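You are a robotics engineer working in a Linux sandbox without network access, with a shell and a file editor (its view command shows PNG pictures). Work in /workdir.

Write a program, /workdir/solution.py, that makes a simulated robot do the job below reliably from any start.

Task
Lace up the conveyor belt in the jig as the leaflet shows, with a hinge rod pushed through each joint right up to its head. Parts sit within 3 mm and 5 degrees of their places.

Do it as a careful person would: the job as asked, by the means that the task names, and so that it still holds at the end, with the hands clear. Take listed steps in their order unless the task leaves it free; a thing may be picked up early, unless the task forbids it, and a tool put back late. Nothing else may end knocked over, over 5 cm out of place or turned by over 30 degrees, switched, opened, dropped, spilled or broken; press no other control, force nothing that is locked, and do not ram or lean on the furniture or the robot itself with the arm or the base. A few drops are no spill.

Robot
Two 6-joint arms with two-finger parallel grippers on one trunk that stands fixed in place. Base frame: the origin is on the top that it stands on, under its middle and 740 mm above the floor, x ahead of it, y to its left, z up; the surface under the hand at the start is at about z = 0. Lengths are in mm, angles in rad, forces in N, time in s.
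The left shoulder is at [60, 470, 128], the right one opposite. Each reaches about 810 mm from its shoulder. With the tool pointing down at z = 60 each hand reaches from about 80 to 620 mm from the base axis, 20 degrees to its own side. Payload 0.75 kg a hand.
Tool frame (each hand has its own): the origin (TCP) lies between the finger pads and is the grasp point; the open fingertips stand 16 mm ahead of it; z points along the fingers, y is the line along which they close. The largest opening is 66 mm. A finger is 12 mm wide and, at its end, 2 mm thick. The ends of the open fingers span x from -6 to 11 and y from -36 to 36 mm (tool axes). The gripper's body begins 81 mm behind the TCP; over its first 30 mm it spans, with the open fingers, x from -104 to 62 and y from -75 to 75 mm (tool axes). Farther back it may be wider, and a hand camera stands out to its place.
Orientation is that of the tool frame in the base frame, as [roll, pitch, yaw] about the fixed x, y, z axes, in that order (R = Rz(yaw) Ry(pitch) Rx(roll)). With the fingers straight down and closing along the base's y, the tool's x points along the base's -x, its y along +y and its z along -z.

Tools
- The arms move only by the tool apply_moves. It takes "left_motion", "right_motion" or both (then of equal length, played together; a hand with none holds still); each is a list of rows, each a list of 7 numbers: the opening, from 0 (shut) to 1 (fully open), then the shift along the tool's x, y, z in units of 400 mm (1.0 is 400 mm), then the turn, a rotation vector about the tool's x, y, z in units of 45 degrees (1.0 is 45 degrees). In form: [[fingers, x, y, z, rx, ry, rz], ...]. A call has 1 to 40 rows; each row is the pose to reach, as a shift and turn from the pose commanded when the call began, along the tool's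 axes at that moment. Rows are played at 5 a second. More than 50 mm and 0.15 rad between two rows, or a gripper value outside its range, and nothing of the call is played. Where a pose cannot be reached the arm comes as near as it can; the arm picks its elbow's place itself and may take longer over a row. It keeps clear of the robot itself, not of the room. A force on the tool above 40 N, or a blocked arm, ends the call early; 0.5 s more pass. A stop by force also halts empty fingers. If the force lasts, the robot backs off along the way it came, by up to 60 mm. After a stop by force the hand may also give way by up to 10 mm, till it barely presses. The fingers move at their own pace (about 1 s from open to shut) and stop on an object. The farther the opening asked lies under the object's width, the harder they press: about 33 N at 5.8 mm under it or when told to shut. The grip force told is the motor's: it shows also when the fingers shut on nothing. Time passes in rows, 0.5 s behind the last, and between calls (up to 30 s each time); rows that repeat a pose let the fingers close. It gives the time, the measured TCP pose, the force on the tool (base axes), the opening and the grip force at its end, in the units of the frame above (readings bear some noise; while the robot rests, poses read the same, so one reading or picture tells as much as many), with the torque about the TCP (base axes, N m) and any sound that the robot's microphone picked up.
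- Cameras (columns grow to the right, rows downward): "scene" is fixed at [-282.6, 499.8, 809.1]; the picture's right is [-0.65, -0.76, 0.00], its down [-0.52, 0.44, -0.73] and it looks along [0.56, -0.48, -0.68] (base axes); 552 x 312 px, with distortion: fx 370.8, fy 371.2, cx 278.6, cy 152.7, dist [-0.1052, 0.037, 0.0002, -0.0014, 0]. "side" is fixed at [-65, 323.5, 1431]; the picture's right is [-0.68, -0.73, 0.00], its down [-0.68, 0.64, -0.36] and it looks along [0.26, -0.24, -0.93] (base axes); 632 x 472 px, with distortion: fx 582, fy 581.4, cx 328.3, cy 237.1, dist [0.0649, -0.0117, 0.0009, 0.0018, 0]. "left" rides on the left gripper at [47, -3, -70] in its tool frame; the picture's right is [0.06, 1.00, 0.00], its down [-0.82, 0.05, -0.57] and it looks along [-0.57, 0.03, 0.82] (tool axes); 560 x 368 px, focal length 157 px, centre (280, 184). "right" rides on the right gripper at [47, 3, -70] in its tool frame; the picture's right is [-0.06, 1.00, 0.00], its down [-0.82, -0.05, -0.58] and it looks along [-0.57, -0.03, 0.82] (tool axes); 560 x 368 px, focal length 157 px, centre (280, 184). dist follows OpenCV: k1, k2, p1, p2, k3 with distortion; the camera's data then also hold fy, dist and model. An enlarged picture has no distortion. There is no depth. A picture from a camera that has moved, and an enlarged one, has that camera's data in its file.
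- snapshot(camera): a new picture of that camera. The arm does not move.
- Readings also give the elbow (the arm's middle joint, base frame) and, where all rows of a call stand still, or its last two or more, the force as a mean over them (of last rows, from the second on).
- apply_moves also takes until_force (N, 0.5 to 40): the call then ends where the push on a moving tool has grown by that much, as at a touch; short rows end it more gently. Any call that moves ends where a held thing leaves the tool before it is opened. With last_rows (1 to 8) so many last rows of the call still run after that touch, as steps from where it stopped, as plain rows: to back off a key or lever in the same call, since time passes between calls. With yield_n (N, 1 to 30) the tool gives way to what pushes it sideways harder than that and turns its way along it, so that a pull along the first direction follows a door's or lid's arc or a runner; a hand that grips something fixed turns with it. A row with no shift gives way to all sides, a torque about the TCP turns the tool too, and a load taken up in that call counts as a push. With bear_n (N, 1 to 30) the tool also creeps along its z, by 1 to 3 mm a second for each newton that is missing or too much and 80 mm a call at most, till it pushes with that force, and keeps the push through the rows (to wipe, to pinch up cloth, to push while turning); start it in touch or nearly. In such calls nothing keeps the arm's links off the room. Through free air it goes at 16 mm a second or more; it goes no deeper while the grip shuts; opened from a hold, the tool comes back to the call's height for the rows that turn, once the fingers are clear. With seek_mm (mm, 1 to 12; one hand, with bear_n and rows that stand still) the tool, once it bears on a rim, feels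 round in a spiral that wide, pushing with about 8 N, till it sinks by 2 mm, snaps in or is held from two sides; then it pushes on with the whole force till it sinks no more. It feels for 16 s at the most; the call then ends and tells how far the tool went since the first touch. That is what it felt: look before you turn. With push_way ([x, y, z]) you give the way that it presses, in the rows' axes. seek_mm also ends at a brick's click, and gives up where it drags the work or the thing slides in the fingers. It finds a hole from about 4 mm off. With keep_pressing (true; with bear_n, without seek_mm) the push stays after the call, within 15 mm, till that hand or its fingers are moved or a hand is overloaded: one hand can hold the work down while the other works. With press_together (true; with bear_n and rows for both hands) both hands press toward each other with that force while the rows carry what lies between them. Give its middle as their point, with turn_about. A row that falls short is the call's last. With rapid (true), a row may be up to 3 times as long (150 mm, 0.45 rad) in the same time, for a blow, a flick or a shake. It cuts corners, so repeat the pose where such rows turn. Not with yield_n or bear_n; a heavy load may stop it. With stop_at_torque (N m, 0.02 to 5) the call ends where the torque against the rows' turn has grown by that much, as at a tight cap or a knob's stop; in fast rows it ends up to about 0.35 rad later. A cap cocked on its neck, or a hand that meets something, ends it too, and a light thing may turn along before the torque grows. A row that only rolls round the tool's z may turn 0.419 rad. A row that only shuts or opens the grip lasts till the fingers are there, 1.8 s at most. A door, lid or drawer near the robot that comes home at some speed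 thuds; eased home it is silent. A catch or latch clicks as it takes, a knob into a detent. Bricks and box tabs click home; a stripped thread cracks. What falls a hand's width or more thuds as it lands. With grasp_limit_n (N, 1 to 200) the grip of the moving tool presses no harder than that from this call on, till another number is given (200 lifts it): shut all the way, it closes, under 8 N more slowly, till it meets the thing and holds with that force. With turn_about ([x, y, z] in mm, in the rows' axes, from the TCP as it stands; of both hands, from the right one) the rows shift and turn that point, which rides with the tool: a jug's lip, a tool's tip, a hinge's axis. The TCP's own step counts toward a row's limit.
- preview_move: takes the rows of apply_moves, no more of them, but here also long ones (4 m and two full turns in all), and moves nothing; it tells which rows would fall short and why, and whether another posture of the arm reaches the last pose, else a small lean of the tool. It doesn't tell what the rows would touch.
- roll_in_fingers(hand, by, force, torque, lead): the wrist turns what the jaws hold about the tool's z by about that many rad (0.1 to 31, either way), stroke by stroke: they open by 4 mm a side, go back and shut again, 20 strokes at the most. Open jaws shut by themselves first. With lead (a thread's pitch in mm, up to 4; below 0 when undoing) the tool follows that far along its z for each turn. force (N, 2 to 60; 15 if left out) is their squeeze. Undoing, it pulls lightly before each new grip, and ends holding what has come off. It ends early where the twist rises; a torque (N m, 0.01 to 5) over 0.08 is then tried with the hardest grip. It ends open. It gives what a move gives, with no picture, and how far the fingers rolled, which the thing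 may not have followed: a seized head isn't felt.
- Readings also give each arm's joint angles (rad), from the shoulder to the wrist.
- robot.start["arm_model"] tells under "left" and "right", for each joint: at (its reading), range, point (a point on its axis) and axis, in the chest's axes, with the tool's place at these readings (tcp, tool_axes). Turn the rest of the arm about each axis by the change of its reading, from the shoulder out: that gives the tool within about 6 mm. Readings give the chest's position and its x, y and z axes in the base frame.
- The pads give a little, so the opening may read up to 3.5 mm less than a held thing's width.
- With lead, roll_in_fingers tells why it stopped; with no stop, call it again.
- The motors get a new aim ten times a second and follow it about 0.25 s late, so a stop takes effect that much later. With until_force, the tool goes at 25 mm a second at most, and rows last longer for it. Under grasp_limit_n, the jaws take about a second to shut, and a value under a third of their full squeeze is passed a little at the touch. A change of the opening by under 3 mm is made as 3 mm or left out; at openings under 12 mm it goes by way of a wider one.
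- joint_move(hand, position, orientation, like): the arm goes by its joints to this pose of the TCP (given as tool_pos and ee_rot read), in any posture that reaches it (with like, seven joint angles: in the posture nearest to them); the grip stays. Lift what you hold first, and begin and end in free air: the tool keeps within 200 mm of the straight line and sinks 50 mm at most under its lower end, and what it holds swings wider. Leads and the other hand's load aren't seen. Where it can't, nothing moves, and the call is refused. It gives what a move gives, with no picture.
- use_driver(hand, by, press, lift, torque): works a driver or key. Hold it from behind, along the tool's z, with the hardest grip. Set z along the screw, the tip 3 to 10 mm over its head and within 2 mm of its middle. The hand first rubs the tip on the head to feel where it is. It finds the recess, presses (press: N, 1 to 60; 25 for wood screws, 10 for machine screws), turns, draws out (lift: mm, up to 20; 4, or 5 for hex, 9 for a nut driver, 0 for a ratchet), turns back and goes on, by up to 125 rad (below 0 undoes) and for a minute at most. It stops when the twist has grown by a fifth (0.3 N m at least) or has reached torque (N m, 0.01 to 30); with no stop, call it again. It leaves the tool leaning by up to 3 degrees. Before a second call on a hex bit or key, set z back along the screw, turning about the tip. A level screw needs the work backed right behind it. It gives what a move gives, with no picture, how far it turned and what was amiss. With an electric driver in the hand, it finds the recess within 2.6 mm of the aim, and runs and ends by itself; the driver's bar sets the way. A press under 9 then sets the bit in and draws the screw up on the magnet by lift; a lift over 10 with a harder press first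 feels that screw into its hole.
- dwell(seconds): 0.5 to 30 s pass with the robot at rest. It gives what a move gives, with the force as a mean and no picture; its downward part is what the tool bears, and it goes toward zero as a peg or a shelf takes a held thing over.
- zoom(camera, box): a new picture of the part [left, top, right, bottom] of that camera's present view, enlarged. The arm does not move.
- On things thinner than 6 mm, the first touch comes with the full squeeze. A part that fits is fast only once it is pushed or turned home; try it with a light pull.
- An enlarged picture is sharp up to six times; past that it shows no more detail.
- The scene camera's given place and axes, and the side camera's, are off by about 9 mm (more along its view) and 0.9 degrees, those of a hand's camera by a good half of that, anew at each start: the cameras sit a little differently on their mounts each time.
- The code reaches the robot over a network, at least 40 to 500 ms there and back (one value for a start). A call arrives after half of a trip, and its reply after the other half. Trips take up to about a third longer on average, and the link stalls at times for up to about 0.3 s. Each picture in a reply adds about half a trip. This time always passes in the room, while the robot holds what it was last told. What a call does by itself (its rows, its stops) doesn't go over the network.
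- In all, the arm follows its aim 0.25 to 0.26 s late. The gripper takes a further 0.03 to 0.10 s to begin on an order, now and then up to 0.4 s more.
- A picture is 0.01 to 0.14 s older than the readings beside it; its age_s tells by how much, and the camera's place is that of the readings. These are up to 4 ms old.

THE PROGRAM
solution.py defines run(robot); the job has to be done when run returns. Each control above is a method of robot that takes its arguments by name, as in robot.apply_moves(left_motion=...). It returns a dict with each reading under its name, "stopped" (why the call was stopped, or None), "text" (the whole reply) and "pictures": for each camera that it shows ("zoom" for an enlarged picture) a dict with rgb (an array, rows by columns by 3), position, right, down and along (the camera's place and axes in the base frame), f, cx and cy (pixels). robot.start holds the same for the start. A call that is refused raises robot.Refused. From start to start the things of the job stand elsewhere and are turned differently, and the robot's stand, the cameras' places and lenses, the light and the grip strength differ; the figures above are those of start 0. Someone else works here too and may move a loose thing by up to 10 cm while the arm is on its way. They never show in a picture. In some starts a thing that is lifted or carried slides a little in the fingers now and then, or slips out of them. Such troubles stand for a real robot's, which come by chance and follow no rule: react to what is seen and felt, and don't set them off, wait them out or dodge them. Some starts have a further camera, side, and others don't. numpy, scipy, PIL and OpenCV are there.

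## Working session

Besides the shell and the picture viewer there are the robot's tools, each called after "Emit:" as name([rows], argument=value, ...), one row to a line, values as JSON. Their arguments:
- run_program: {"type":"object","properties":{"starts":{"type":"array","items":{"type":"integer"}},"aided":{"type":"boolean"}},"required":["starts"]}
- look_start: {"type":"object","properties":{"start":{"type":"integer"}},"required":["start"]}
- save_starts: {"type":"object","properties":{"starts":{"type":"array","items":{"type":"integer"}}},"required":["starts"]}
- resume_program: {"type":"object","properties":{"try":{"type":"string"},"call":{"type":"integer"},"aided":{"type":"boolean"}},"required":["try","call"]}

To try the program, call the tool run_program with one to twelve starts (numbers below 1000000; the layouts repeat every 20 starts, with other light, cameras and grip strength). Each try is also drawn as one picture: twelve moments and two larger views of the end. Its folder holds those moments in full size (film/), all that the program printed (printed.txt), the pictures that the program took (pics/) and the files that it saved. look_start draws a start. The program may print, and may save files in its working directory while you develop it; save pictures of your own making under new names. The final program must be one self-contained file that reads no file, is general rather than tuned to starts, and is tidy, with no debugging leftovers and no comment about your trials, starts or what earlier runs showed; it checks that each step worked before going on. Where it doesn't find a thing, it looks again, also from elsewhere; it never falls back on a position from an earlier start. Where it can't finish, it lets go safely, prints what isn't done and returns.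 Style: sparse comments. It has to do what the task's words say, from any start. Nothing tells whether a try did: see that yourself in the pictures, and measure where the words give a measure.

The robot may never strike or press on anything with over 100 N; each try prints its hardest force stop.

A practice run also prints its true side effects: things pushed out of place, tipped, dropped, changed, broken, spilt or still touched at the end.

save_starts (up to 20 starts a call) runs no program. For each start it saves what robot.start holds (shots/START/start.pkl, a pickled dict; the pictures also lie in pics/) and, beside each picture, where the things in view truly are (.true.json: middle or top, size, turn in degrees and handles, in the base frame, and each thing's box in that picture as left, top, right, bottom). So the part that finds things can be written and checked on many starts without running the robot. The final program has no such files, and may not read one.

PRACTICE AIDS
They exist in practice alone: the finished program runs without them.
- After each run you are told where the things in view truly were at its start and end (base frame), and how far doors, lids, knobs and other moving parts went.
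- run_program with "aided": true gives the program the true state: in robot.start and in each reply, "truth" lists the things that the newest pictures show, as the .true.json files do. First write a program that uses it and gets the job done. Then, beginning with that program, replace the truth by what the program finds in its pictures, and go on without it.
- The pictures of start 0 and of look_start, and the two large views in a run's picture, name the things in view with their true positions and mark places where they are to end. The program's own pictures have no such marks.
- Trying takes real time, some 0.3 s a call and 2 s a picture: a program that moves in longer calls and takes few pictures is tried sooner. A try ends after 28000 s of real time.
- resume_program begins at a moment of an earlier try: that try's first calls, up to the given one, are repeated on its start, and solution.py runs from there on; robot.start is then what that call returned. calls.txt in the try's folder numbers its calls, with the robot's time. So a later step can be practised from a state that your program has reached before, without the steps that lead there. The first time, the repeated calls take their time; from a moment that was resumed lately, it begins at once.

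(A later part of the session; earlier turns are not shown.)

```bash
cd /workdir && wc -l src/*.py && cat src/a_geom.py src/d_arm.py
```

```text
  183 src/a_geom.py
  221 src/b_view.py
  375 src/c_map.py
  190 src/d_arm.py
  571 src/e_job.py
   44 src/z_debug.py
 1584 total
"""Laces a modular conveyor belt in its jig, guided by the two hand cameras.

Lengths are in mm. A module's frame has x across it, y along its hinges and z up from its underside.
The jig's frame is that of the clamped belt end. A rod's frame has x from its head's back to its tip.
"""
from functools import lru_cache, partial
from itertools import product
from types import SimpleNamespace

import cv2
import numpy as np
from numpy.linalg import inv, norm, solve
from scipy import ndimage
from scipy.spatial.transform import Rotation

LEAFLET = [("module", 1), ("rod", 1), ("module", 2), ("rod", 2), ("module", 3), ("module", 4), ("module", 5),
           ("rod", 3), ("rod", 4), ("rod", 5)]
FLIGHT_SLOTS = (1, 4)

PITCH, HALF_LENGTH, THICK, KNUCKLE = 38.0, 75.5, 16.0, 18.0
PLATE_Z, RACK_Z = 28.0, 25.0
ROD_LENGTH, HEAD, ROD_GRIP_AT = 155.0, 5.0, 15.5
FINGER_X, FINGER_Z, OPEN = 2.9, 16.0, 66.0
SIDES = {"left": 1, "right": -1}


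# ---------------------------------------------------------------- geometry

def pose(p=(0, 0, 0), r=(0, 0, 0)):
    T = np.eye(4)
    T[:3, :3] = cv2.Rodrigues(np.array(r, float))[0]
    T[:3, 3] = p
    return T


def step(x):
    return pose(x[:3], x[3:])


def twist(T):
    return np.r_[T[:3, 3], Rotation.from_matrix(T[:3, :3]).as_rotvec()]


def shift(x=0.0, y=0.0, z=0.0):
    T = np.eye(4)
    T[:3, 3] = x, y, z
    return T


def turn(axis, angle):
    i, j = (axis + 1) % 3, (axis + 2) % 3
    T = np.eye(4)
    T[i, i] = T[j, j] = np.cos(angle)
    T[j, i] = np.sin(angle)
    T[i, j] = -T[j, i]
    return T


def flat(x, y, z, yaw):
    return shift(x, y, z) @ turn(2, yaw)


def yaw_of(T):
    return np.arctan2(T[1, 0], T[0, 0])


def heading_of(T):
    return np.arctan2(-T[0, 1], T[1, 1])


def wrap(angle):
    return (angle + np.pi) % (2 * np.pi) - np.pi


def apply(T, points):
    return np.asarray(points, float) @ T[:3, :3].T + T[:3, 3]


def spread(*groups):
    """Covariance from standard deviations: three of position, three of rotation."""
    return np.diag(np.concatenate([np.broadcast_to(g, 3) for g in groups]) ** 2.0)


def fingers_at(x, y, z, heading, lean=0.0):
    """Tool pose with the fingertips' middle at x, y, z. The camera trails the heading; lean tips the wrist back."""
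    return flat(x, y, z, heading) @ turn(1, np.pi - lean) @ shift(-FINGER_X, 0, -FINGER_Z)


def forward(q, side):
    return (shift(60, 470 * SIDES[side], 128) @ turn(2, q[0]) @ turn(1, q[1]) @ shift(59.55, 0, 300)
            @ turn(1, q[2] - np.pi / 2) @ shift(300) @ turn(0, q[3]) @ turn(1, q[4]) @ turn(0, q[5])
            @ shift(199.7) @ turn(1, np.pi / 2))


def wrist_of(T, side):
    return T[:3, 3] - 199.7 * T[:3, 2] - [60, 470 * SIDES[side], 128]


def joints(T, side):
    w, upper, bend = wrist_of(T, side), np.hypot(59.55, 300), np.arctan2(59.55, 300)
    elbow = np.arccos(np.clip((w @ w - upper ** 2 - 300 ** 2) / (600 * upper), -1, 1))
    swing = np.arctan2(w[1], w[0])
    shoulder = np.arctan2(norm(w[:2]), w[2]) - np.arctan2(300 * np.sin(elbow), upper + 300 * np.cos(elbow)) - bend
    W = (turn(2, swing) @ turn(1, shoulder + elbow + bend - np.pi / 2)).T @ T @ turn(1, -np.pi / 2)
    return np.array([swing, shoulder, elbow + bend, np.arctan2(W[1, 0], -W[2, 0]),
                     np.arccos(np.clip(W[0, 0], -1, 1)), np.arctan2(W[0, 1], W[0, 2])])


# ---------------------------------------------------------------- shapes, as lists of convex parts

def box(xs, ys, zs):
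    return np.array([[x, y, z] for x in xs for y in ys for z in zs], float)


def lattice(*spans, gap=13.0):
    return box(*(np.linspace(a, b, int((b - a) / gap + 1.99)) for a, b in spans))


def module_parts():
    arc = np.linspace(-np.pi / 2, np.pi / 2, 9)
    profile = np.vstack([np.c_[PITCH / 2 + 8 * np.cos(arc), 8 + 8 * np.sin(arc)], [[9, THICK], [9, 0]]])
    knuckles = [np.array([[s * x, s * (66.5 - PITCH * k + e), z] for e in (-KNUCKLE / 2, KNUCKLE / 2) for x, z in profile])
                for s in (-1, 1) for k in range(4)]
    return [box((-10.5, 10.5), (-HALF_LENGTH, HALF_LENGTH), (0, THICK))] + knuckles


def barrel(*rings):
    around = np.linspace(0, 2 * np.pi, 16, endpoint=False)
    return np.array([[x, r * np.cos(a), r * np.sin(a)] for x, r in rings for a in around])


def finger_parts(width):
    blade = [[7.8, -.2, 16], [7.8, 2.1, 16], [-1.9, -.2, 16], [-1.9, 2.1, 16], [12.2, 11, -5], [14, 20, -22],
             [-24, 6, -45], [-24, 30, -45]]
    base = [[15, 14, -26], [15, 150, -26], [-24, 6, -45], [-30, 8, -85], [-30, 150, -85]]
    return [(np.array(part) + [0, width / 2, 0]) * [1, s, 1] for part in (blade, base) for s in (1, -1)]


@lru_cache
def hand_points(opening):
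    z = np.arange(16, -75, -10.0)

    def along(values):
        return np.interp(-z, (-16, 5, 22, 45, 74), values)

    fingers = [np.c_[along(x), s * (opening / 2 + along(y)), z] for s in (1, -1)
               for x in ((-2, -10, -16, -24, -28), (8, 12, 14, 18, 28)) for y in ((0, 0, 3, 6, 6), (2, 11, 20, 30, 42))]
    return np.vstack(fingers + [PALM])


def post_gap(points, middle, stack):
    """Least distance from points to a stack of upright cylinders, each given by its radius and top."""
    radius, top = np.transpose(stack)
    out, above = norm(points[:, :2] - middle, axis=1)[:, None] - radius, points[:, 2:] - top
    return np.min(np.hypot(np.maximum(out, 0), np.maximum(above, 0)) + np.minimum(np.maximum(out, above), 0))


def box_gap(points, low, high):
    """Least distance from points to a box; below zero inside it."""
    gap = np.maximum(low - points, points - high)
    return np.min(norm(np.maximum(gap, 0), axis=1) + np.minimum(gap.max(1), 0))


def body_gap(points):
    """Least distance from points to the robot's mast and to the arms' feet."""
    return min(post_gap(points, (0, 0), ((58, 33), (30, 102), (12, 999))),
               *(post_gap(points, (60, 470 * s), ((107, 85), (72, 102), (30, 999))) for s in (1, -1)))


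PALM = np.vstack([lattice((-25, 25), (-75, 75), (-81, -81)), lattice((-104, -40), (-23, 23), (-111, -81), gap=16),
                  lattice((38, 62), (-23, 23), (-81, -62), gap=20), box((-35, 35), (-35, 35), (-200, -130))])
FIN = np.vstack([box((-2.5, 2.5), (-57.5, 57.5), (15, 50)), box((-1, 1), (-57.5, 57.5), (52,))])
CLAMP = box((0, 52), (-72, 72), (15.5, 21))
FENCE = [box((x, x + 58), (76.5, 88.5), (-6, 15)) for x in range(-237, 50, 58)]
PLATE = [box((x, x + 58), (-82, 80), (-6, 1.5)) for x in range(-237, 50, 58)]
SHAPES = {"flat": module_parts(), "flight": module_parts() + [FIN], "end": module_parts()[:5],
          "rod": [barrel((0, 4.3), (0.7, 5), (HEAD, 5)), barrel((HEAD, 3), (ROD_LENGTH - 7, 3), (ROD_LENGTH, 1))]}
SLAB = lattice((-27, 27), (-HALF_LENGTH, HALF_LENGTH), (0, THICK), gap=16)
HULLS = {"flat": [SLAB], "flight": [SLAB, lattice((-2.5, 2.5), (-57.5, 57.5), (52, 52))], "end": [SLAB],
         "rod": [lattice((0, ROD_LENGTH), (-4, 4), (-4, 4))]}
HALF_TURN = turn(2, np.pi)
END_FOR_END = shift(ROD_LENGTH) @ HALF_TURN
BORE = flat(-PITCH / 2, -HALF_LENGTH, THICK / 2, np.pi / 2)  # the mouth of a module's free hinge, with x along it


# ---------------------------------------------------------------- the arms

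FRICTION_LAG = np.array([4, 9, 6, 2.5, 2, 5]) * 1e-3
REACH = 600.0


class Setback(Exception):
    """A step did not work out; it may be tried again."""


def reported_pose(reply, side):
    T = shift(*reply[side + "_tool_pos"])
    T[:3, :3] = Rotation.from_euler("xyz", reply[side + "_ee_rot"]).as_matrix()
    return T


def reported_camera(picture):
    T = shift(*picture["position"])
    T[:3, :3] = Rotation.from_matrix(np.transpose([picture[k] for k in ("right", "down", "along")])).as_matrix()
    return T


class Arm:
    def __init__(self, robot, world, side):
        self.robot, self.world, self.side = robot, world, side
        self.offset, self.wander = world.block(JOINT_OFFSET ** 2), world.block(JOINT_DRIFT ** 2)
        self.note(robot.start)
        picture = robot.start["pictures"][side]
        self.nominal = inv(reported_pose(robot.start, side)) @ reported_camera(picture)
        self.focal, self.size = picture["f"], picture["rgb"].shape[:2]
        self.mount, self.q_seen = self.nominal, self.q
        self.command, self.synced = forward(self.q, side), False
        self.sag, self.opening = np.array([0, 0.012, 0, 0, 0, 0]), OPEN
        self.held = self.hold = self.origin = None
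        self.gripped, self.failures = 0.0, 0

    def note(self, reply):
        self.q, self.width = joints(reported_pose(reply, self.side), self.side), reply[self.side + "_grip_width"]

    def misreading(self):
        return self.world.x[self.offset] + self.world.x[self.wander]

    def tool(self, q=None):
        """The tool's true pose, as far as the pictures have shown it."""
        return forward((self.q if q is None else q) + self.misreading(), self.side)

    def dropped(self):
        return bool(self.held) and self.width < 0.5 * self.gripped

    def body(self):
        hand = hand_points(round(self.gripped if self.held else self.opening))
        return np.vstack([hand, apply(self.hold, np.vstack(HULLS[self.held.kind]))]) if self.held else hand

    def slack(self, T):
        """How far a pose is from the arm's limits and from the robot's own body, roughly in mm."""
        q, wrist = joints(T, self.side) - self.misreading() - self.sag, wrist_of(T, self.side)
        forearm = np.outer(np.linspace(0.5, 1, 12), wrist[:2]) + [60, 470 * SIDES[self.side]]
        return min(REACH - norm(wrist), norm(wrist[:2]) - 110, norm(forearm, axis=1).min() - 55,
                   200 * min(1.19 - q[1], 3.0 - q[2], 2.14 - q[4], q[4] - 0.3, 2.97 - abs(q[5])),
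                   body_gap(apply(forward(q, self.side), hand_points(36))) - 2)

    def between(self, A, B, pace):
        """Poses from A to B, turning the way round that the last joint allows."""
        swing = [joints(T, self.side)[0] for T in (A, B)]
        spin = wrap(heading_of(B) - swing[1]) - wrap(heading_of(A) - swing[0]) + swing[1] - swing[0]
        tilt = twist(inv(turn(2, spin) @ A) @ B)[3:]
        count = int(max(norm(B[:3, 3] - A[:3, 3]) / pace, np.hypot(spin, norm(tilt)) / min(0.1, pace / 250 + 0.01))) + 1
        poses = []
        for t in np.arange(1, count + 1) / count:
            T = turn(2, t * spin) @ A @ pose(r=t * tilt)
            T[:3, 3] = (1 - t) * A[:3, 3] + t * B[:3, 3]
            wrist = wrist_of(T, self.side)
            T[:2, 3] -= wrist[:2] * max(0, 1 - np.sqrt(max(REACH ** 2 - wrist[2] ** 2, 1)) / norm(wrist[:2]))
            poses.append(T)
        return poses

    def path(self, poses, pace):
        path = [self.tool()]
        for T in poses:
            path += self.between(path[-1], T, pace)
        return path

    def play(self, commands):
        for k in range(0, len(commands), 24):
            rows = [[self.opening / OPEN, *twist(inv(self.command) @ T) / np.repeat([400, np.pi / 4], 3)]
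                    for T in commands[k:k + 24]]
            reply = self.robot.apply_moves(**{self.side + "_motion": np.array(rows).tolist()})
            self.command = commands[k:k + 24][-1]
            self.note(reply)
            if "left the tool" in reply["text"]:
                self.width = 0.0
            if reply["stopped"] or "short" in reply["text"]:
                self.command, self.synced = forward(self.q, self.side), False
            if self.dropped():
                raise Setback("the part slipped out of the hand")
            if reply["stopped"] or "short" in reply["text"]:
                raise Setback(f"the {self.side} arm was stopped")

    def move(self, *poses, pace=30, learn=0.7):
        """Moves through true poses. The commands lead by the joints' friction lag and allow for their sag."""
        Q = np.array([joints(T, self.side) for T in self.path(poses, pace)]) - self.misreading()
        lead, commands = np.zeros(6), []
        for before, q in zip(Q, Q[1:]):
            lead = np.clip(lead + (q - before) / 0.0015, -1, 1)
            commands.append(forward(q + lead * FRICTION_LAG - self.sag, self.side))
        self.play(commands + commands[-1:])
        LOG.append(('move', self.side, pace, learn, Q, lead, self.sag.copy(), self.q, self.held is not None))  #D
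        self.sag += learn * np.clip(self.q - Q[-1], -0.02, 0.02)

    def synchronise(self):
        """Rows count from the commanded pose, which only an absolute move makes known exactly."""
        if not self.synced:
            target = forward(self.q - self.sag, self.side)
            angles = Rotation.from_matrix(target[:3, :3]).as_euler("xyz")
            try:
                self.note(self.robot.joint_move(hand=self.side, position=target[:3, 3].tolist(), orientation=angles.tolist()))
                self.command, self.synced = target, True
            except self.robot.Refused:
                pass

    def fingers(self, opening):
        self.opening = opening
        self.play([self.command] * 2)

    def picture(self, around=None, scale=1.0):
        """A picture; enlarged about a point in the tool's frame if one is given."""
        if around is None:
            picture = self.robot.snapshot(camera=self.side)["pictures"][self.side]
        else:
            p, size = apply(inv(self.mount), around), np.array(self.size[::-1])
            corner = np.clip(p[:2] / p[2] * self.focal + size / 2 - size / scale / 2, 0, size - size / scale)
            picture = self.robot.zoom(camera=self.side, box=np.r_[corner, corner + size / scale].tolist())["pictures"]["zoom"]
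        view = View(picture, picture["f"] / self.focal)
        view.arm, view.q = self, joints(reported_camera(picture) @ inv(self.nominal), self.side)
        view.hidden = cv2.dilate(view.paint(inv(self.mount), finger_parts(self.width)), np.ones((3, 3)))
        self.world.drift(self.wander, norm(view.q - self.q_seen))
        self.q_seen = view.q
        SHOTS.append((view, picture))  #D
        return view

    def calibrate(self):
        self.mount, share = camera_mount(self.picture([0, 0, 0], 2.3), self.side, self.width)
        return share > 0.8

    def grasp(self, thing, T, low, high):
        """Shuts the fingers on a thing that lies at T; the width tells whether they have it."""
        self.fingers(0)
        say('width', self.width)  #D
        if not low < self.width < high:
            self.fingers(high + 10)
            raise Setback("the fingers did not close on the part")
        self.held, self.hold, self.origin, self.gripped = thing, inv(self.tool()) @ T, self.world.pose(thing), self.width
        self.failures = 0
        if thing.kind == "rod":
            self.hold[1, 3] -= apply(self.hold, [ROD_GRIP_AT, 0, 0])[1]
        self.world.things.remove(thing)

    def release(self, opening):
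        self.held = None
        self.fingers(opening)

    def check_hold(self, view):
        """Measures where the held thing sits in the hand; it may have slid or swung in the fingers."""
        thing, M0 = self.held, inv(self.mount) @ self.hold
        if thing.kind == "rod":
            S, reaches, hidden, needed = spread((3, 1, 1.5), (0.001, 0.04, 0.012)), (10, 8, 5, 3, 2), view.hidden, 0.3
        else:
            S, reaches, hidden, needed = spread(3, 0.05), (12, 8, 5, 3, 2), view.hidden.copy(), 0.5
            for other in self.world.things:
                if other.kind != "rod":
                    view.paint(self.world.relative(view, other), other.parts, hidden)

        def fitted(M):
            return Fit(view, lambda M: view.outline(M, thing.parts, hidden), thing.colour, M, S, reaches=reaches)

        fit = fitted(M0)
        if fit.share < 0.8:
            pivot = shift(FINGER_X, 0, FINGER_Z - 4)
            swings = [*product((0, 1, 2), (-0.3, -0.15, 0.15, 0.3)), (1, -0.45), (1, 0.45)]
            swung = [fitted(inv(self.mount) @ pivot @ turn(*swing) @ inv(pivot) @ self.hold) for swing in swings]
            fit = max([fit] + [f for f in swung if f.share > fit.share + 0.15], key=lambda f: f.count * f.share)
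        say('hold', f'{fit.share:.2f} n {fit.count:.0f}', twist(inv(M0) @ fit.M) * [1, 1, 1, 57, 57, 57], 'w', self.width); FITS.append((view, fit))  #D
        if fit.share < needed:
            raise Setback("the part is not in the hand as it was")
        self.hold = self.mount @ fit.M

    def mask_held(self, view):
        view.hidden = view.hidden | cv2.dilate(view.paint(inv(self.mount) @ self.hold, self.held.parts), np.ones((3, 3)))
```

```bash
cd /workdir && cat src/e_job.py | sed -n 1,330p
```

```text
# ---------------------------------------------------------------- the job

VIEWPOINTS = {"right": [(320, -400, 260, 90), (320, -210, 240, 90), (250, -330, 230, 130), (400, -300, 230, 50),
                        (330, -120, 200, 90), (200, -250, 240, 90), (400, -450, 220, 90)],
              "left": [(300, 400, 260, -90), (300, 220, 260, -90), (330, 20, 170, -180), (420, 300, 230, 0),
                       (230, 250, 230, -170), (440, 250, 220, -90), (170, 170, 240, -90), (330, 480, 230, -40)]}
KNUCKLE_COSTS = {9.5: 0, -28.5: 4, 47.5: 5}
LEAN_COSTS = {15: 0, 24: 3, 8: 4, 0: 8, 33: 8}
ROD_GRIP = fingers_at(ROD_GRIP_AT, 0, -4, 0, 0.17)
HOPELESS = 150.0


def knuckle_grip(y, lean, heading=np.pi):
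    """Tool pose in a module's frame, astride the near knuckle at y and leaning outward by so many degrees."""
    lean = np.radians(lean)
    return shift(-22, y, 8) @ turn(1, -lean) @ fingers_at(0, 0, -4 - 3 * np.sin(lean) ** 2, heading)


def strain(*margins):
    """A cost that grows steeply as margins run out."""
    return np.sum(20 * np.exp(np.minimum(-np.array(margins) / 4, 20)) + 0.15 * np.maximum(25 - np.array(margins), 0))


class Job:
    def __init__(self, robot):
        self.robot, self.world = robot, Map()
        self.arms = {side: Arm(robot, self.world, side) for side in SIDES}
        self.belt, self.done, self.tried = {}, set(), []

    # ------------------------------------------------------------ getting about

    def travel(self, arm, goal):
        """Goes to a pose low over whatever lies between, turning where there is room."""
        world, here, body, terrain = self.world, arm.tool(), arm.body(), self.world.terrain()
        routes, options = [[goal]], []
        for x, y in ((270, 230), (330, 330), (220, 130)):
            hub = [shift(x - T[0, 3], y * SIDES[arm.side] - T[1, 3]) @ T for T in (here, goal)]
            routes += [[hub[0], goal], [hub[1], goal], [*hub, goal]]
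        for route in routes:
            path = arm.path(route, 22)
            floor = 38 if arm.held else 65
            heights = np.array([T[2, 3] + world.rise(apply(T, body), terrain, floor) for T in path])
            apart = np.maximum(abs(np.subtract.outer(*[np.arange(len(path))] * 2)) - 1, 0)
            path = [shift(z=z - T[2, 3]) @ T for z, T in zip((heights - 10 * apart).max(1), path)]
            gaps = [min(world.gap(apply(T, body), []), arm.slack(T) + 8) for T in path]
            options.append((min(gaps) - min(12, gaps[0], gaps[-1]) + 0.01 * np.mean(np.minimum(gaps, 30)), path))
            if options[-1][0] > -1:
                break
        say('route', np.round([o[0] for o in options], 1))  #D
        arm.move(*max(options, key=lambda o: o[0])[1], goal, pace=25)

    def park(self, arm):
        s = SIDES[arm.side]
        if arm.tool()[1, 3] * s < 370 or arm.tool()[2, 3] < 200:
            self.travel(arm, fingers_at(300, 400 * s, 260, -s * np.pi / 2, -0.17))

    def use(self, side):
        for arm in self.arms.values():
            if arm.side != side:
                self.park(arm)
        return self.arms[side]

    # ------------------------------------------------------------ looking

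    def look(self, arm, find=(), around=None, scale=1.0, hold=True):
        view, world = arm.picture(around, scale), self.world
        if arm.held:
            if hold:
                arm.check_hold(view)
            arm.mask_held(view)
        for thing in sorted(world.things, key=lambda t: norm(world.relative(view, t)[:3, 3])):
            world.track(view, thing)
        if "blue" in find:
            world.discover_modules(view)
        if "white" in find:
            world.discover_rods(view)
        shown(self, view)  #D
        return view

    def loose(self, *kinds):
        return [t for t in self.world.things if t.kind in kinds and t.slot is None]

    def member(self, k):
        return self.belt[k] if k else self.world.jig

    def slot(self, k):
        return self.world.pose(self.member(k - 1)) @ shift(-PITCH)

    def bore(self, k):
        return self.world.pose(self.member(k - 1)) @ BORE

    def search(self, side, enough, at_least=0):
        """Looks from one place after another until enough has been found."""
        for n, (x, y, z, heading) in enumerate(VIEWPOINTS[side]):
            if n >= at_least and enough() or self.arms[side].held:
                break
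            arm = self.use(side)
            arm.opening = OPEN
            self.travel(arm, fingers_at(x, y, z, np.radians(heading), -0.2))
            self.look(arm, find=("blue", "white") if side == "right" else ("blue",))
        return enough()

    def survey(self):
        for arm in self.arms.values():
            arm.synchronise()
            arm.calibrate()
        self.search("right", lambda: len(self.loose("rod")) >= 5, 2)
        self.search("left", lambda: self.world.jig and len(self.loose("flat")) >= 3 and len(self.loose("flight")) >= 2, 3)
        say('map', *[f'{t.kind}{desc(self.world.pose(t))[[0, 1, 5]].round()}{t.fin:.0f}' for t in self.world.things])  #D
        if not self.world.jig:
            raise Setback("the jig was not found")

    def look_for(self, arm, colour, place):
        """Looks round a place for a part that fell or vanished there."""
        known, heading = list(self.world.things), heading_of(arm.tool())
        self.world.falls.append(place)
        arm.move(shift(z=max(1, 120 - arm.tool()[2, 3])) @ arm.tool(), pace=15)
        arm.opening = OPEN
        for x, y, z, spin in ((0, 0, 130, 0), (0, 0, 170, 0.9), (0, 0, 170, -0.9), (-70, 70, 170, 0), (-70, -70, 170, 0),
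                              (80, 0, 170, 0), (0, 0, 220, 1.6), (0, 0, 220, -1.6)):
            goal = flat(*place[:2], 0, heading + spin) @ fingers_at(20 + x, y, z, 0)
            if min(arm.slack(goal), self.world.gap(apply(goal, arm.body()), [])) > 0:
                self.travel(arm, goal)
                self.look(arm, find=(colour,))
                if any(thing not in known for thing in self.world.things):
                    say('found', *[f'{t.kind}{desc(self.world.pose(t)).round()}' for t in self.world.things if t not in known])  #D
                    return

    def confirm(self, arm, thing):
        world, kind, known, expected = self.world, thing.kind, list(self.world.things), self.world.pose(thing)
        view = self.look(arm, find=("blue",) * (kind != "rod"))
        if thing.seen is not view:
            world.things = [t for t in world.things if t is not thing and (t.seen is view or not t.kind == kind == "rod")]
            if all(t in known for t in world.things):
                self.look_for(arm, thing.colour, world.middle(thing))
            raise Setback("the part is no longer where it was")
        if thing.kind != kind:
            raise Setback("the module is of the other kind")
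        if world.pose(thing)[:3, 0] @ expected[:3, 0] < 0:
            raise Setback("the rod lies the other way round")

    def reach_for(self, arm, thing, grip):
        """Comes down on a thing in steps, with a look after each."""
        def above(z):
            return shift(z=z) @ self.world.pose(thing) @ grip

        for side in (45, -45, 0) if thing.fallen else (0,):
            if not side or arm.slack(above(62) @ shift(y=side)) > 0:
                self.travel(arm, above(62) @ shift(y=side))
                self.confirm(arm, thing)
        arm.move(above(22), pace=10)
        self.confirm(arm, thing)
        for _ in range(2):
            arm.move(above(8), pace=5)
            arm.move(above(0), pace=4, learn=0.3)
            self.confirm(arm, thing)
            say('pick err', (inv(above(0)) @ arm.tool())[:3, 3], desc(self.world.pose(thing)))  #D
            if norm(arm.tool()[:3, 3] - above(0)[:3, 3]) < 3:
                return
        raise Setback("the hand did not come down on the part")

    # ------------------------------------------------------------ modules

    def strain_in_jig(self, arm, k, grip):
        poses, terrain = [self.slot(k) @ shift(x, 0, z) @ grip for x, z in ((3, 0), (-31, 3))], self.world.terrain()
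        return strain(min(map(arm.slack, poses)), min(self.world.gap(apply(T, PALM), terrain) for T in poses))

    def grips(self, module, arms, costs):
        """Ways to take a module, each with its cost; costs gives that of the grip itself, for an arm."""
        terrain = self.world.terrain(module)
        for (arm, *style), cost in costs.items():
            for flip in (np.eye(4), HALF_TURN):
                T = self.world.pose(module) @ flip @ knuckle_grip(*style)
                if arm in arms and T[2, 2] < -0.4 and arm.slack(T) > -6 and (style[1] or module.kind == "flat"):
                    margins = (min(arm.slack(T), arm.slack(shift(z=60) @ T) + 8), apply(T, PALM)[:, 2].min() - 6,
                               self.world.gap(apply(T, hand_points(36)), terrain))
                    again = sum(a == b for old in self.tried for a, b in zip(old, (arm, *style)))
                    yield cost + strain(*margins) + 3 * again, module, arm, flip, style

    def choose_grip(self, modules, k, kind):
        """A grip that serves in the jig as well; failing that, one with which the module can be laid out better."""
        arms, options = [arm for arm in self.arms.values() if not arm.held], []
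        direct = {(arm, y, lean): a + b + 4 * (arm.side == "right") + self.strain_in_jig(arm, k, knuckle_grip(y, lean))
                  for arm, (y, a), (lean, b) in product(arms, KNUCKLE_COSTS.items(), LEAN_COSTS.items())}
        for module in modules:
            if module.kind == kind and self.world.pose(module)[2, 2] > 0.75:
                options += self.grips(module, arms, direct)
        if min((o[0] for o in options), default=np.inf) > 50:
            aside = {(arm, y, lean, heading): 50 + a + 0.4 * abs(lean - 15) + 10 * (arm.side == "right")
                     for arm, (y, a), lean, heading in product(arms, KNUCKLE_COSTS.items(), range(0, 181, 10), (np.pi, 0))}
            for module in modules:
                options += self.grips(module, arms, aside)
        best = min(options, key=lambda o: o[0], default=[np.inf])
        if best[0] > HOPELESS + 50:
            raise Setback("no module can be taken safely")
        say('grip', best[2].side, desc(self.world.pose(best[1]) @ best[3]).round(), best[4], f'cost {best[0]:.0f}')  #D
        return best[1:]

    def pick_module(self, k, kind):
        world = self.world
        if not any(self.search(side, lambda: self.loose(kind)) for side in ("left", "right")):
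            raise Setback(f"no {kind} module was found")
        in_the_way = [module for module in self.loose("flat", "flight") if world.on_jig(module)]
        module, arm, flip, style = self.choose_grip(in_the_way or self.loose(kind), k, kind)
        self.tried.append((arm, *style))
        self.use(arm.side).opening = 36
        self.reach_for(arm, module, flip @ knuckle_grip(*style))
        arm.grasp(module, world.pose(module) @ flip, 14, 20)
        self.draw_clear(arm)
        arm.move(shift(z=30) @ arm.tool(), pace=8)
        return arm

    def draw_clear(self, arm):
        """Slides the held module out from the jig, under whose rim it may lie."""
        J = self.world.pose(self.world.jig)
        points = apply(inv(J) @ arm.tool() @ arm.hold, SLAB)
        low = points[points[:, 2] < -9]
        moves = (distance * way for distance in range(0, 60, 4) for way in np.array([[0, 1, 0], [0, -1, 0], [-1, 0, 0]]))
        move = next((m for m in moves if not len(low) or box_gap(low + m, [-237, -82, -60], [55, 89, 60]) > 8), np.zeros(3))
        if move.any():
            say('draw clear', move)  #D
            arm.move(shift(*J[:3, :3] @ move + [0, 0, 1]) @ arm.tool(), pace=4, learn=0)

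    def place_module(self, arm, k):
        """Sets the held module on the plate and slides it along the fence into mesh."""
        world, module, last = self.world, arm.held, self.member(k - 1)

        def at(x, y, z):
            return self.slot(k) @ shift(x, y, z) @ inv(arm.hold)

        def offset():
            return twist(inv(self.slot(k)) @ arm.tool() @ arm.hold) * [1, 1, 1, 57.3, 57.3, 57.3]  #D
            return (inv(self.slot(k)) @ arm.tool() @ arm.hold)[:3, 3]

        self.travel(arm, at(-28, -4, 29))
        views = [self.look(arm)]
        say('hover', offset())  #D
        for x, y, z, pace in ((-31, -3, 6, 8), (-25, -0.5, 3, 3)):
            arm.move(at(x, y, z), pace=pace)
            views.append(self.look(arm))
        if last.seen not in views:
            self.world.loosen(last, spread((4, 4, 0.3), (0, 0, 0.03)))
            raise Setback("the end of the belt cannot be made out")
        say('seen', offset())  #D
        y = 2.0
        for wiggle in (-2.5, 3, -4, 4.5, 0):
            arm.move(at(-20, y, 1), at(-10, y, 0), pace=2.5, learn=0)
            say('slide', f'{y:.1f}', offset())  #D
            y = min(y, offset()[1] + 0.7)
            arm.move(at(-4, y, 0), pace=2.5, learn=0)
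            say('slide on', offset())  #D
            if offset()[0] > -13:
                break
            y = np.clip(offset()[1] + wiggle, -5, 5)
            arm.move(at(-26, y - 2, 2), pace=4, learn=0)
        else:
            raise Setback("the knuckles did not mesh")
        arm.move(at(3, y, 0), pace=2.5, learn=0)
        say('slide home', offset())  #D
        arm.release(32)
        module.slot, module.fallen, self.belt[k] = k, False, module
        world.things.append(module)
        self.expect_in_place(k)
        arm.move(shift(-1, 0, 20) @ arm.tool(), pace=8, learn=0.3)

    def expect_in_place(self, k):
        self.world.put(self.belt[k], self.slot(k), spread((3, 1.5, 0.2), (0.003, 0.003, 0.03)), beside=self.member(k - 1))

    def gape(self, k):
        """How far joint k stands open at its wider end; infinite if it is out of mesh."""
        x, y, _, _, _, yaw = twist(inv(self.slot(k)) @ self.world.pose(self.belt[k]))
        say('joint', k, np.round([x, y, np.degrees(yaw)], 1))  #D
        return HALF_LENGTH * abs(yaw) - x if x > -13 and abs(y) < 4.5 and abs(yaw) < 0.13 else np.inf

    def behind_belt(self, arm, T, x, z=0.0):
        """Tool pose whose shut fingers touch the back of a last module at T, once it has moved on by x."""
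        grip = min((knuckle_grip(y, lean) for y, lean in product(KNUCKLE_COSTS, (15, 8, 0))),
                   key=lambda grip: self.strain_in_jig(arm, len(self.belt), grip) + 0.1 * abs(grip[1, 3]))
        return T @ shift(x - 11, 0, 2 + z) @ grip

    def sight_last(self, arm):
        last = self.belt[len(self.belt)]
        for x, z in ((8, 70), (-7, 95), (-22, 120)):
            arm.opening = 32
            self.travel(arm, self.behind_belt(arm, self.slot(last.slot), x, z))
            if self.look(arm) is last.seen:
                return True
            self.world.loosen(last, spread((5, 3, 0), (0, 0, 0.05)))
        return False

    def shove(self, arm, T, gap):
        """Pushes the last module, which stands so far short of T, a little past there."""
        arm.opening = 0
        arm.move(*(self.behind_belt(arm, T, -gap - 7, z) for z in (25, 0)), pace=8)
        arm.move(*(self.behind_belt(arm, T, x) for x in (4, -4)), pace=3, learn=0)

    def close_up(self, arm):
        """Checks the joints that have no rod yet, and pushes them shut from behind if they gape."""
        last = len(self.belt)
        joints_left = [k for k in sorted(self.belt) if not self.member(k - 1).pinned]
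        for _ in range(5):
            seen = self.sight_last(arm)
            gapes = {k: self.gape(k) if seen or k < last else np.inf for k in joints_left}
            gap = max(gapes.values())
            if gap < 1.8:
                return
            if gap == np.inf:
                for k in range(max(gapes, key=gapes.get), last + 1):
                    self.belt.pop(k).slot = None
                    self.done.discard(("module", k))
                raise Setback("a module does not lie in its place")
            self.shove(arm, self.slot(last), gap)
            for k in joints_left:
                self.expect_in_place(k)
        raise Setback("the joints do not close")

    def take_up_slack(self):
        """The hinges have play, which adds up along the belt."""
        arm = self.use("left")
        if not self.sight_last(arm):
            raise Setback("the end of the belt cannot be made out")
        say('stretch', twist(inv(self.world.pose(self.world.jig) @ shift(-PITCH * len(self.belt))) @ self.world.pose(self.belt[len(self.belt)])))  #D
        self.shove(arm, self.world.pose(self.belt[len(self.belt)]) @ shift(1), 1)

    def set_aside(self, arm):
        """Lays the held module on a free spot of the table, as nearly upright as the hand allows."""
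        world, module, terrain, options = self.world, arm.held, self.world.terrain(), []
        roll = next((r for r in np.arange(0, 2.1, 0.1) if apply(resting(module.kind, r) @ inv(arm.hold), PALM)[:, 2].min() > 12), 0)
```

```bash
cd /workdir && cat src/e_job.py | sed -n '331,800p'
```

```text
        rest, origin = resting(module.kind, roll), arm.origin[:2, 3]
        for spot in [origin] + [np.array(p) for p in product(range(130, 480, 40), range(0, 450, 40))]:
            if world.gap(np.r_[spot, 8][None], terrain) > 30:
                for yaw in heading_of(arm.origin) + np.radians(np.arange(0, 360, 30)):
                    T = flat(*spot, 0, yaw) @ rest @ inv(arm.hold)
                    if arm.slack(T) > 0:
                        margins = (arm.slack(T), world.gap(apply(T, hand_points(36)), terrain),
                                   world.gap(apply(flat(*spot, 0, yaw), SLAB), terrain) - 8 - 20 * roll)
                        awkward = 0.03 * (norm(spot - origin) + 1.5 * norm(spot - [300, 230])) + 4 * abs(np.sin(yaw))
                        options.append((strain(*margins) + awkward, T))
        if not options:
            raise Setback("there is no free spot for the module")
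        goal = min(options, key=lambda o: o[0])[1]
        say('aside', np.degrees(roll), desc(goal @ arm.hold).round())  #D
        self.lay_down(arm, goal)
        if roll > 0.15:
            world.things.remove(module)
            self.look_for(arm, "blue", world.middle(module))

    def lay_down(self, arm, goal):
        thing = arm.held
        self.travel(arm, shift(z=40) @ goal)
        self.look(arm, hold=False)
        arm.move(shift(z=10) @ goal, pace=8)
        arm.move(shift(z=0.5) @ goal, pace=4, learn=0)
        self.world.put(thing, goal @ arm.hold, spread((5, 5, 0.3), (0.003, 0.003, 0.05)))
        self.world.things.append(thing)
        arm.release(34)
        back = arm.tool() @ shift(z=-15)
        arm.move(back, shift(z=35) @ back, pace=8)

    def add_module(self, k):
        kind = "flight" if k in FLIGHT_SLOTS else "flat"
        arm = next((arm for arm in self.arms.values() if arm.held and arm.held.kind != "rod"), None)
        if k not in self.belt:
            arm = self.use((arm or self.pick_module(k, kind)).side)
            self.look(arm)
            grip = inv(arm.hold)
            askew = grip[0, 0] < 0.75 or abs(grip[1, 1]) < 0.993 or self.strain_in_jig(arm, k, grip) > HOPELESS / 2
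            if askew or arm.held.kind != kind or any(map(self.world.on_jig, self.loose("flat", "flight"))):
                self.set_aside(arm)
                raise Setback("the module had to be laid aside first")
            self.place_module(arm, k)
        self.close_up(arm or self.use("left"))

    # ------------------------------------------------------------ rods

    def depth(self, k, T):
        """How far the tip of a rod at T is in bore k; below zero if it is not in."""
        x, y, z = apply(inv(self.bore(k)) @ T, [ROD_LENGTH, 0, 0])
        return x if np.hypot(y, z) < 6 else -np.inf

    def pick_rod(self, arm, k):
        world, options = self.world, []
        if not self.search("right", lambda: self.loose("rod")):
            raise Setback("no rod was found")
        started = [rod for rod in self.loose("rod") if self.depth(k, world.pose(rod)) > 0]
        for rod, roll in product(started or self.loose("rod"), np.arange(-4, 5) * 0.18):
            T = world.pose(rod) @ turn(0, roll) @ ROD_GRIP
            margins = arm.slack(T) - 3, world.gap(apply(T, hand_points(30)), world.terrain(rod))
            detour = abs(apply(inv(self.bore(k)), world.middle(rod))[1])
            options.append((strain(*margins) + (20 + 200 * (T[2, 3] < 27)) * abs(roll) + 0.02 * detour - 60 * rod.fallen, rod, roll))
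        cost, rod, roll = min(options, key=lambda o: o[0])
        say('rod', desc(world.pose(rod)).round(), roll, f'cost {cost:.0f}')  #D
        arm.opening = 30
        self.reach_for(arm, rod, turn(0, roll) @ ROD_GRIP)
        arm.grasp(rod, world.pose(rod) @ turn(0, roll), 2, 7)
        if not started:
            arm.move(shift(z=20) @ arm.tool(), pace=8)

    def tip_at(self, arm, k, x, y=0.0, z=0.0):
        return self.bore(k) @ shift(x - ROD_LENGTH, y, z) @ inv(arm.hold)

    def aim_rod(self, arm, k):
        """Brings the held rod's tip before the bore, watching both through the slit between the fingers."""
        def offset():  #D
            return twist(inv(self.bore(k)) @ arm.tool() @ arm.hold @ shift(ROD_LENGTH)) * [1, 1, 1, 57.3, 57.3, 57.3]  #D
        def sight(hold=True):
            return self.look(arm, around=apply(arm.hold, [55, 0, 0]), scale=2.5, hold=hold)

        at, module = partial(self.tip_at, arm, k), self.member(k - 1)
        self.travel(arm, at(160, 0, 66))
        self.look(arm, hold=False)
        if self.gape(k) > 3:
            self.done.discard(("module", len(self.belt)))
            raise Setback("the joint is not closed")
        arm.move(at(-10, 0, 66), at(-10, 0, 22), pace=20)
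        sight()
        say('tip', offset())  #D
        arm.move(at(-42, 0, 12), at(-30, 0, 5), pace=6)
        view = sight(hold=False)
        if not self.world.sight_bore(view, module):
            raise Setback("the bore cannot be made out")
        shown(self, view); say('bore', offset())  #D
        for x, z in ((-22, 2), (-15, 0.5), (-9, 0)):
            arm.move(at(x, 0, z), pace=3)
        view = sight()
        self.world.sight_bore(view, module)
        shown(self, view); say('aimed', offset())  #D
        arm.move(at(-3), pace=3)

    def thread_rod(self, arm, k):
        """Feeds the held rod in as far as the fingers can go, wiggling it where it sticks."""
        def depth():
            return (inv(self.bore(k)) @ arm.tool() @ arm.hold)[0, 3] + ROD_LENGTH

        at, rod = partial(self.tip_at, arm, k), arm.held
        if self.depth(k, arm.tool() @ arm.hold) < 0:
            self.aim_rod(arm, k)
        try:
            for x in (x for x in (8, 24, 43, 62, 81, 100, 117) if x > depth()):
                for y, z in ((0, 0), (0, 1.5), (1.5, 0), (-1.5, 0), (0, -1.5)):
                    arm.move(at(x, y, z), pace=3 if x < 10 else 5, learn=0)
                    say('in', x, y, z, f'{depth():.1f}', REPLIES[-1][2]['right_ft_force'])  #D
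                    if depth() > x - 5:
                        break
                    arm.move(at(depth() - 6), pace=4, learn=0)
                else:
                    raise Setback("the rod did not go in")
        except Setback:
            if not arm.dropped():
                arm.move(at(-25), pace=6, learn=0)
            elif depth() > 4:
                self.world.put(rod, self.bore(k) @ shift(depth() - ROD_LENGTH), spread((6, 1, 3), (0.001, 0.025, 0.01)))
                self.world.things.append(rod)
                rod.fallen = False
                arm.release(26)
            raise
        arm.release(26)
        self.member(k - 1).pinned = True
        arm.move(shift(z=25) @ arm.tool(), pace=8, learn=0.3)

    def check_bore(self, arm, k):
        """Looks into a bore that should hold a rod; if it is empty, the rod is looked for."""
        module, arm.opening = self.member(k - 1), 30
        self.travel(arm, self.bore(k) @ fingers_at(-130, 0, 25, 0, 0.17))
        view = self.look(arm, around=(inv(arm.tool()) @ self.bore(k))[:3, 3], scale=2.5)
        if view.mouth(self.world.relative(view, module) @ BORE):
            module.pinned = False
            self.look_for(arm, "white", self.bore(k)[:3, 3])
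            raise Setback("the rod has missed the bore")

    def seat_rod(self, arm, k):
        """Pushes the rod home with shut fingers, harder each time, until its head is seen to touch the belt."""
        module = self.member(k - 1)

        def behind(gap, z=0.0):
            return self.bore(k) @ fingers_at(-HEAD - 5 - gap, 0, z - 2, 0, 0.17)

        for press, allowed in ((5, 1.0), (10, 1.0), (15, 1.5), (None, 2.0)):
            for member in self.belt.values():
                self.world.loosen(member, spread((0.7, 0.7, 0.05), (0, 0, 0.005)))
            arm.opening = 0
            self.travel(arm, self.bore(k) @ fingers_at(25, 0, 62, 0, 0.05))
            view = self.look(arm, around=(inv(arm.tool()) @ self.bore(k))[:3, 3], scale=2.2)
            gap = self.world.protrusion(view, module)
            shown(self, view); say('gap', gap, module.seen is view)  #D
            if gap is not None and gap < allowed:
                return
            if press is None or gap is None and press > 5:
                self.check_bore(arm, k)
                raise Setback("the rod is not seen to be in up to its head")
            gap = 42 if gap is None else gap
            arm.move(behind(gap + 22, 62), behind(gap + 22, 3), pace=12)
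            for back in (gap + 13, gap + 5, 3, -press):
                arm.move(behind(back), pace=4, learn=0.7 * (back > gap + 3))
                say('push', round(back), (inv(behind(back)) @ arm.tool())[:3, 3], REPLIES[-1][2]['right_ft_force'])  #D
            arm.move(behind(10), behind(10, 35), pace=7, learn=0)

    def add_rod(self, k):
        arm = self.use("right")
        if not self.member(k - 1).pinned:
            if not arm.held:
                self.pick_rod(arm, k)
            self.thread_rod(arm, k)
        self.seat_rod(arm, k)

    # ------------------------------------------------------------ the whole

    def advance(self, count):
        """Does the leaflet's first steps, as far as they are not done or have come undone."""
        for what, k in LEAFLET[:count]:
            if (what, k) not in self.done:
                (self.add_module if what == "module" else self.add_rod)(k)
                self.done.add((what, k))
                self.tried.clear()

    def finish(self):
        """Later steps may have jogged the belt, so it is pushed together and each head is checked again."""
        self.advance(len(LEAFLET))
        self.take_up_slack()
        for k in sorted(self.belt):
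            self.done.remove(("rod", k))
            self.add_rod(k)
            self.done.add(("rod", k))

    def recover(self, patience=2):
        """Gets the hands clear after a setback. A part is laid down once its grip has failed too often."""
        for arm in self.arms.values():
            thing, dropped = arm.held, arm.dropped()
            if dropped:
                place, arm.held, self.tried = apply(arm.tool() @ arm.hold, thing.middle), None, self.tried[:-1]
            if arm.tool()[2, 3] < 110:
                arm.move(shift(z=40) @ arm.tool(), pace=10)
            arm.synchronise()
            arm.failures += 1
            if dropped:
                self.look_for(arm, thing.colour, place)
            elif thing and arm.failures > patience and thing.kind == "rod":
                self.lay_down(self.use(arm.side), arm.origin @ inv(arm.hold))
            elif thing and arm.failures > patience:
                self.set_aside(self.use(arm.side))
            if thing and not arm.held and self.belt and not self.member(len(self.belt) - 1).pinned:
                self.done.discard(("module", len(self.belt)))

    def attempt(self, action, *args):
        for tries in range(14):
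            try:
                if tries:
                    self.recover()
                action(*args)
                return True
            except (Setback, self.robot.Refused) as trouble:
                print(f"Setback: {trouble}")
                say('SETBACK', action.__name__, args, trouble)  #D
        return False

    def leave(self):
        self.recover(patience=0)
        for arm in self.arms.values():
            arm.opening = OPEN
            self.park(arm)


def run(robot):
    job = Job(robot)
    if job.attempt(job.survey) and all(job.attempt(job.advance, count + 1) for count in range(len(LEAFLET))):
        job.attempt(job.finish)
    job.attempt(job.leave)
    missing = [f"{what} {k}" for what, k in LEAFLET if (what, k) not in job.done]
    print("Not done: " + ", ".join(missing) if missing else "The belt is laced.")
```

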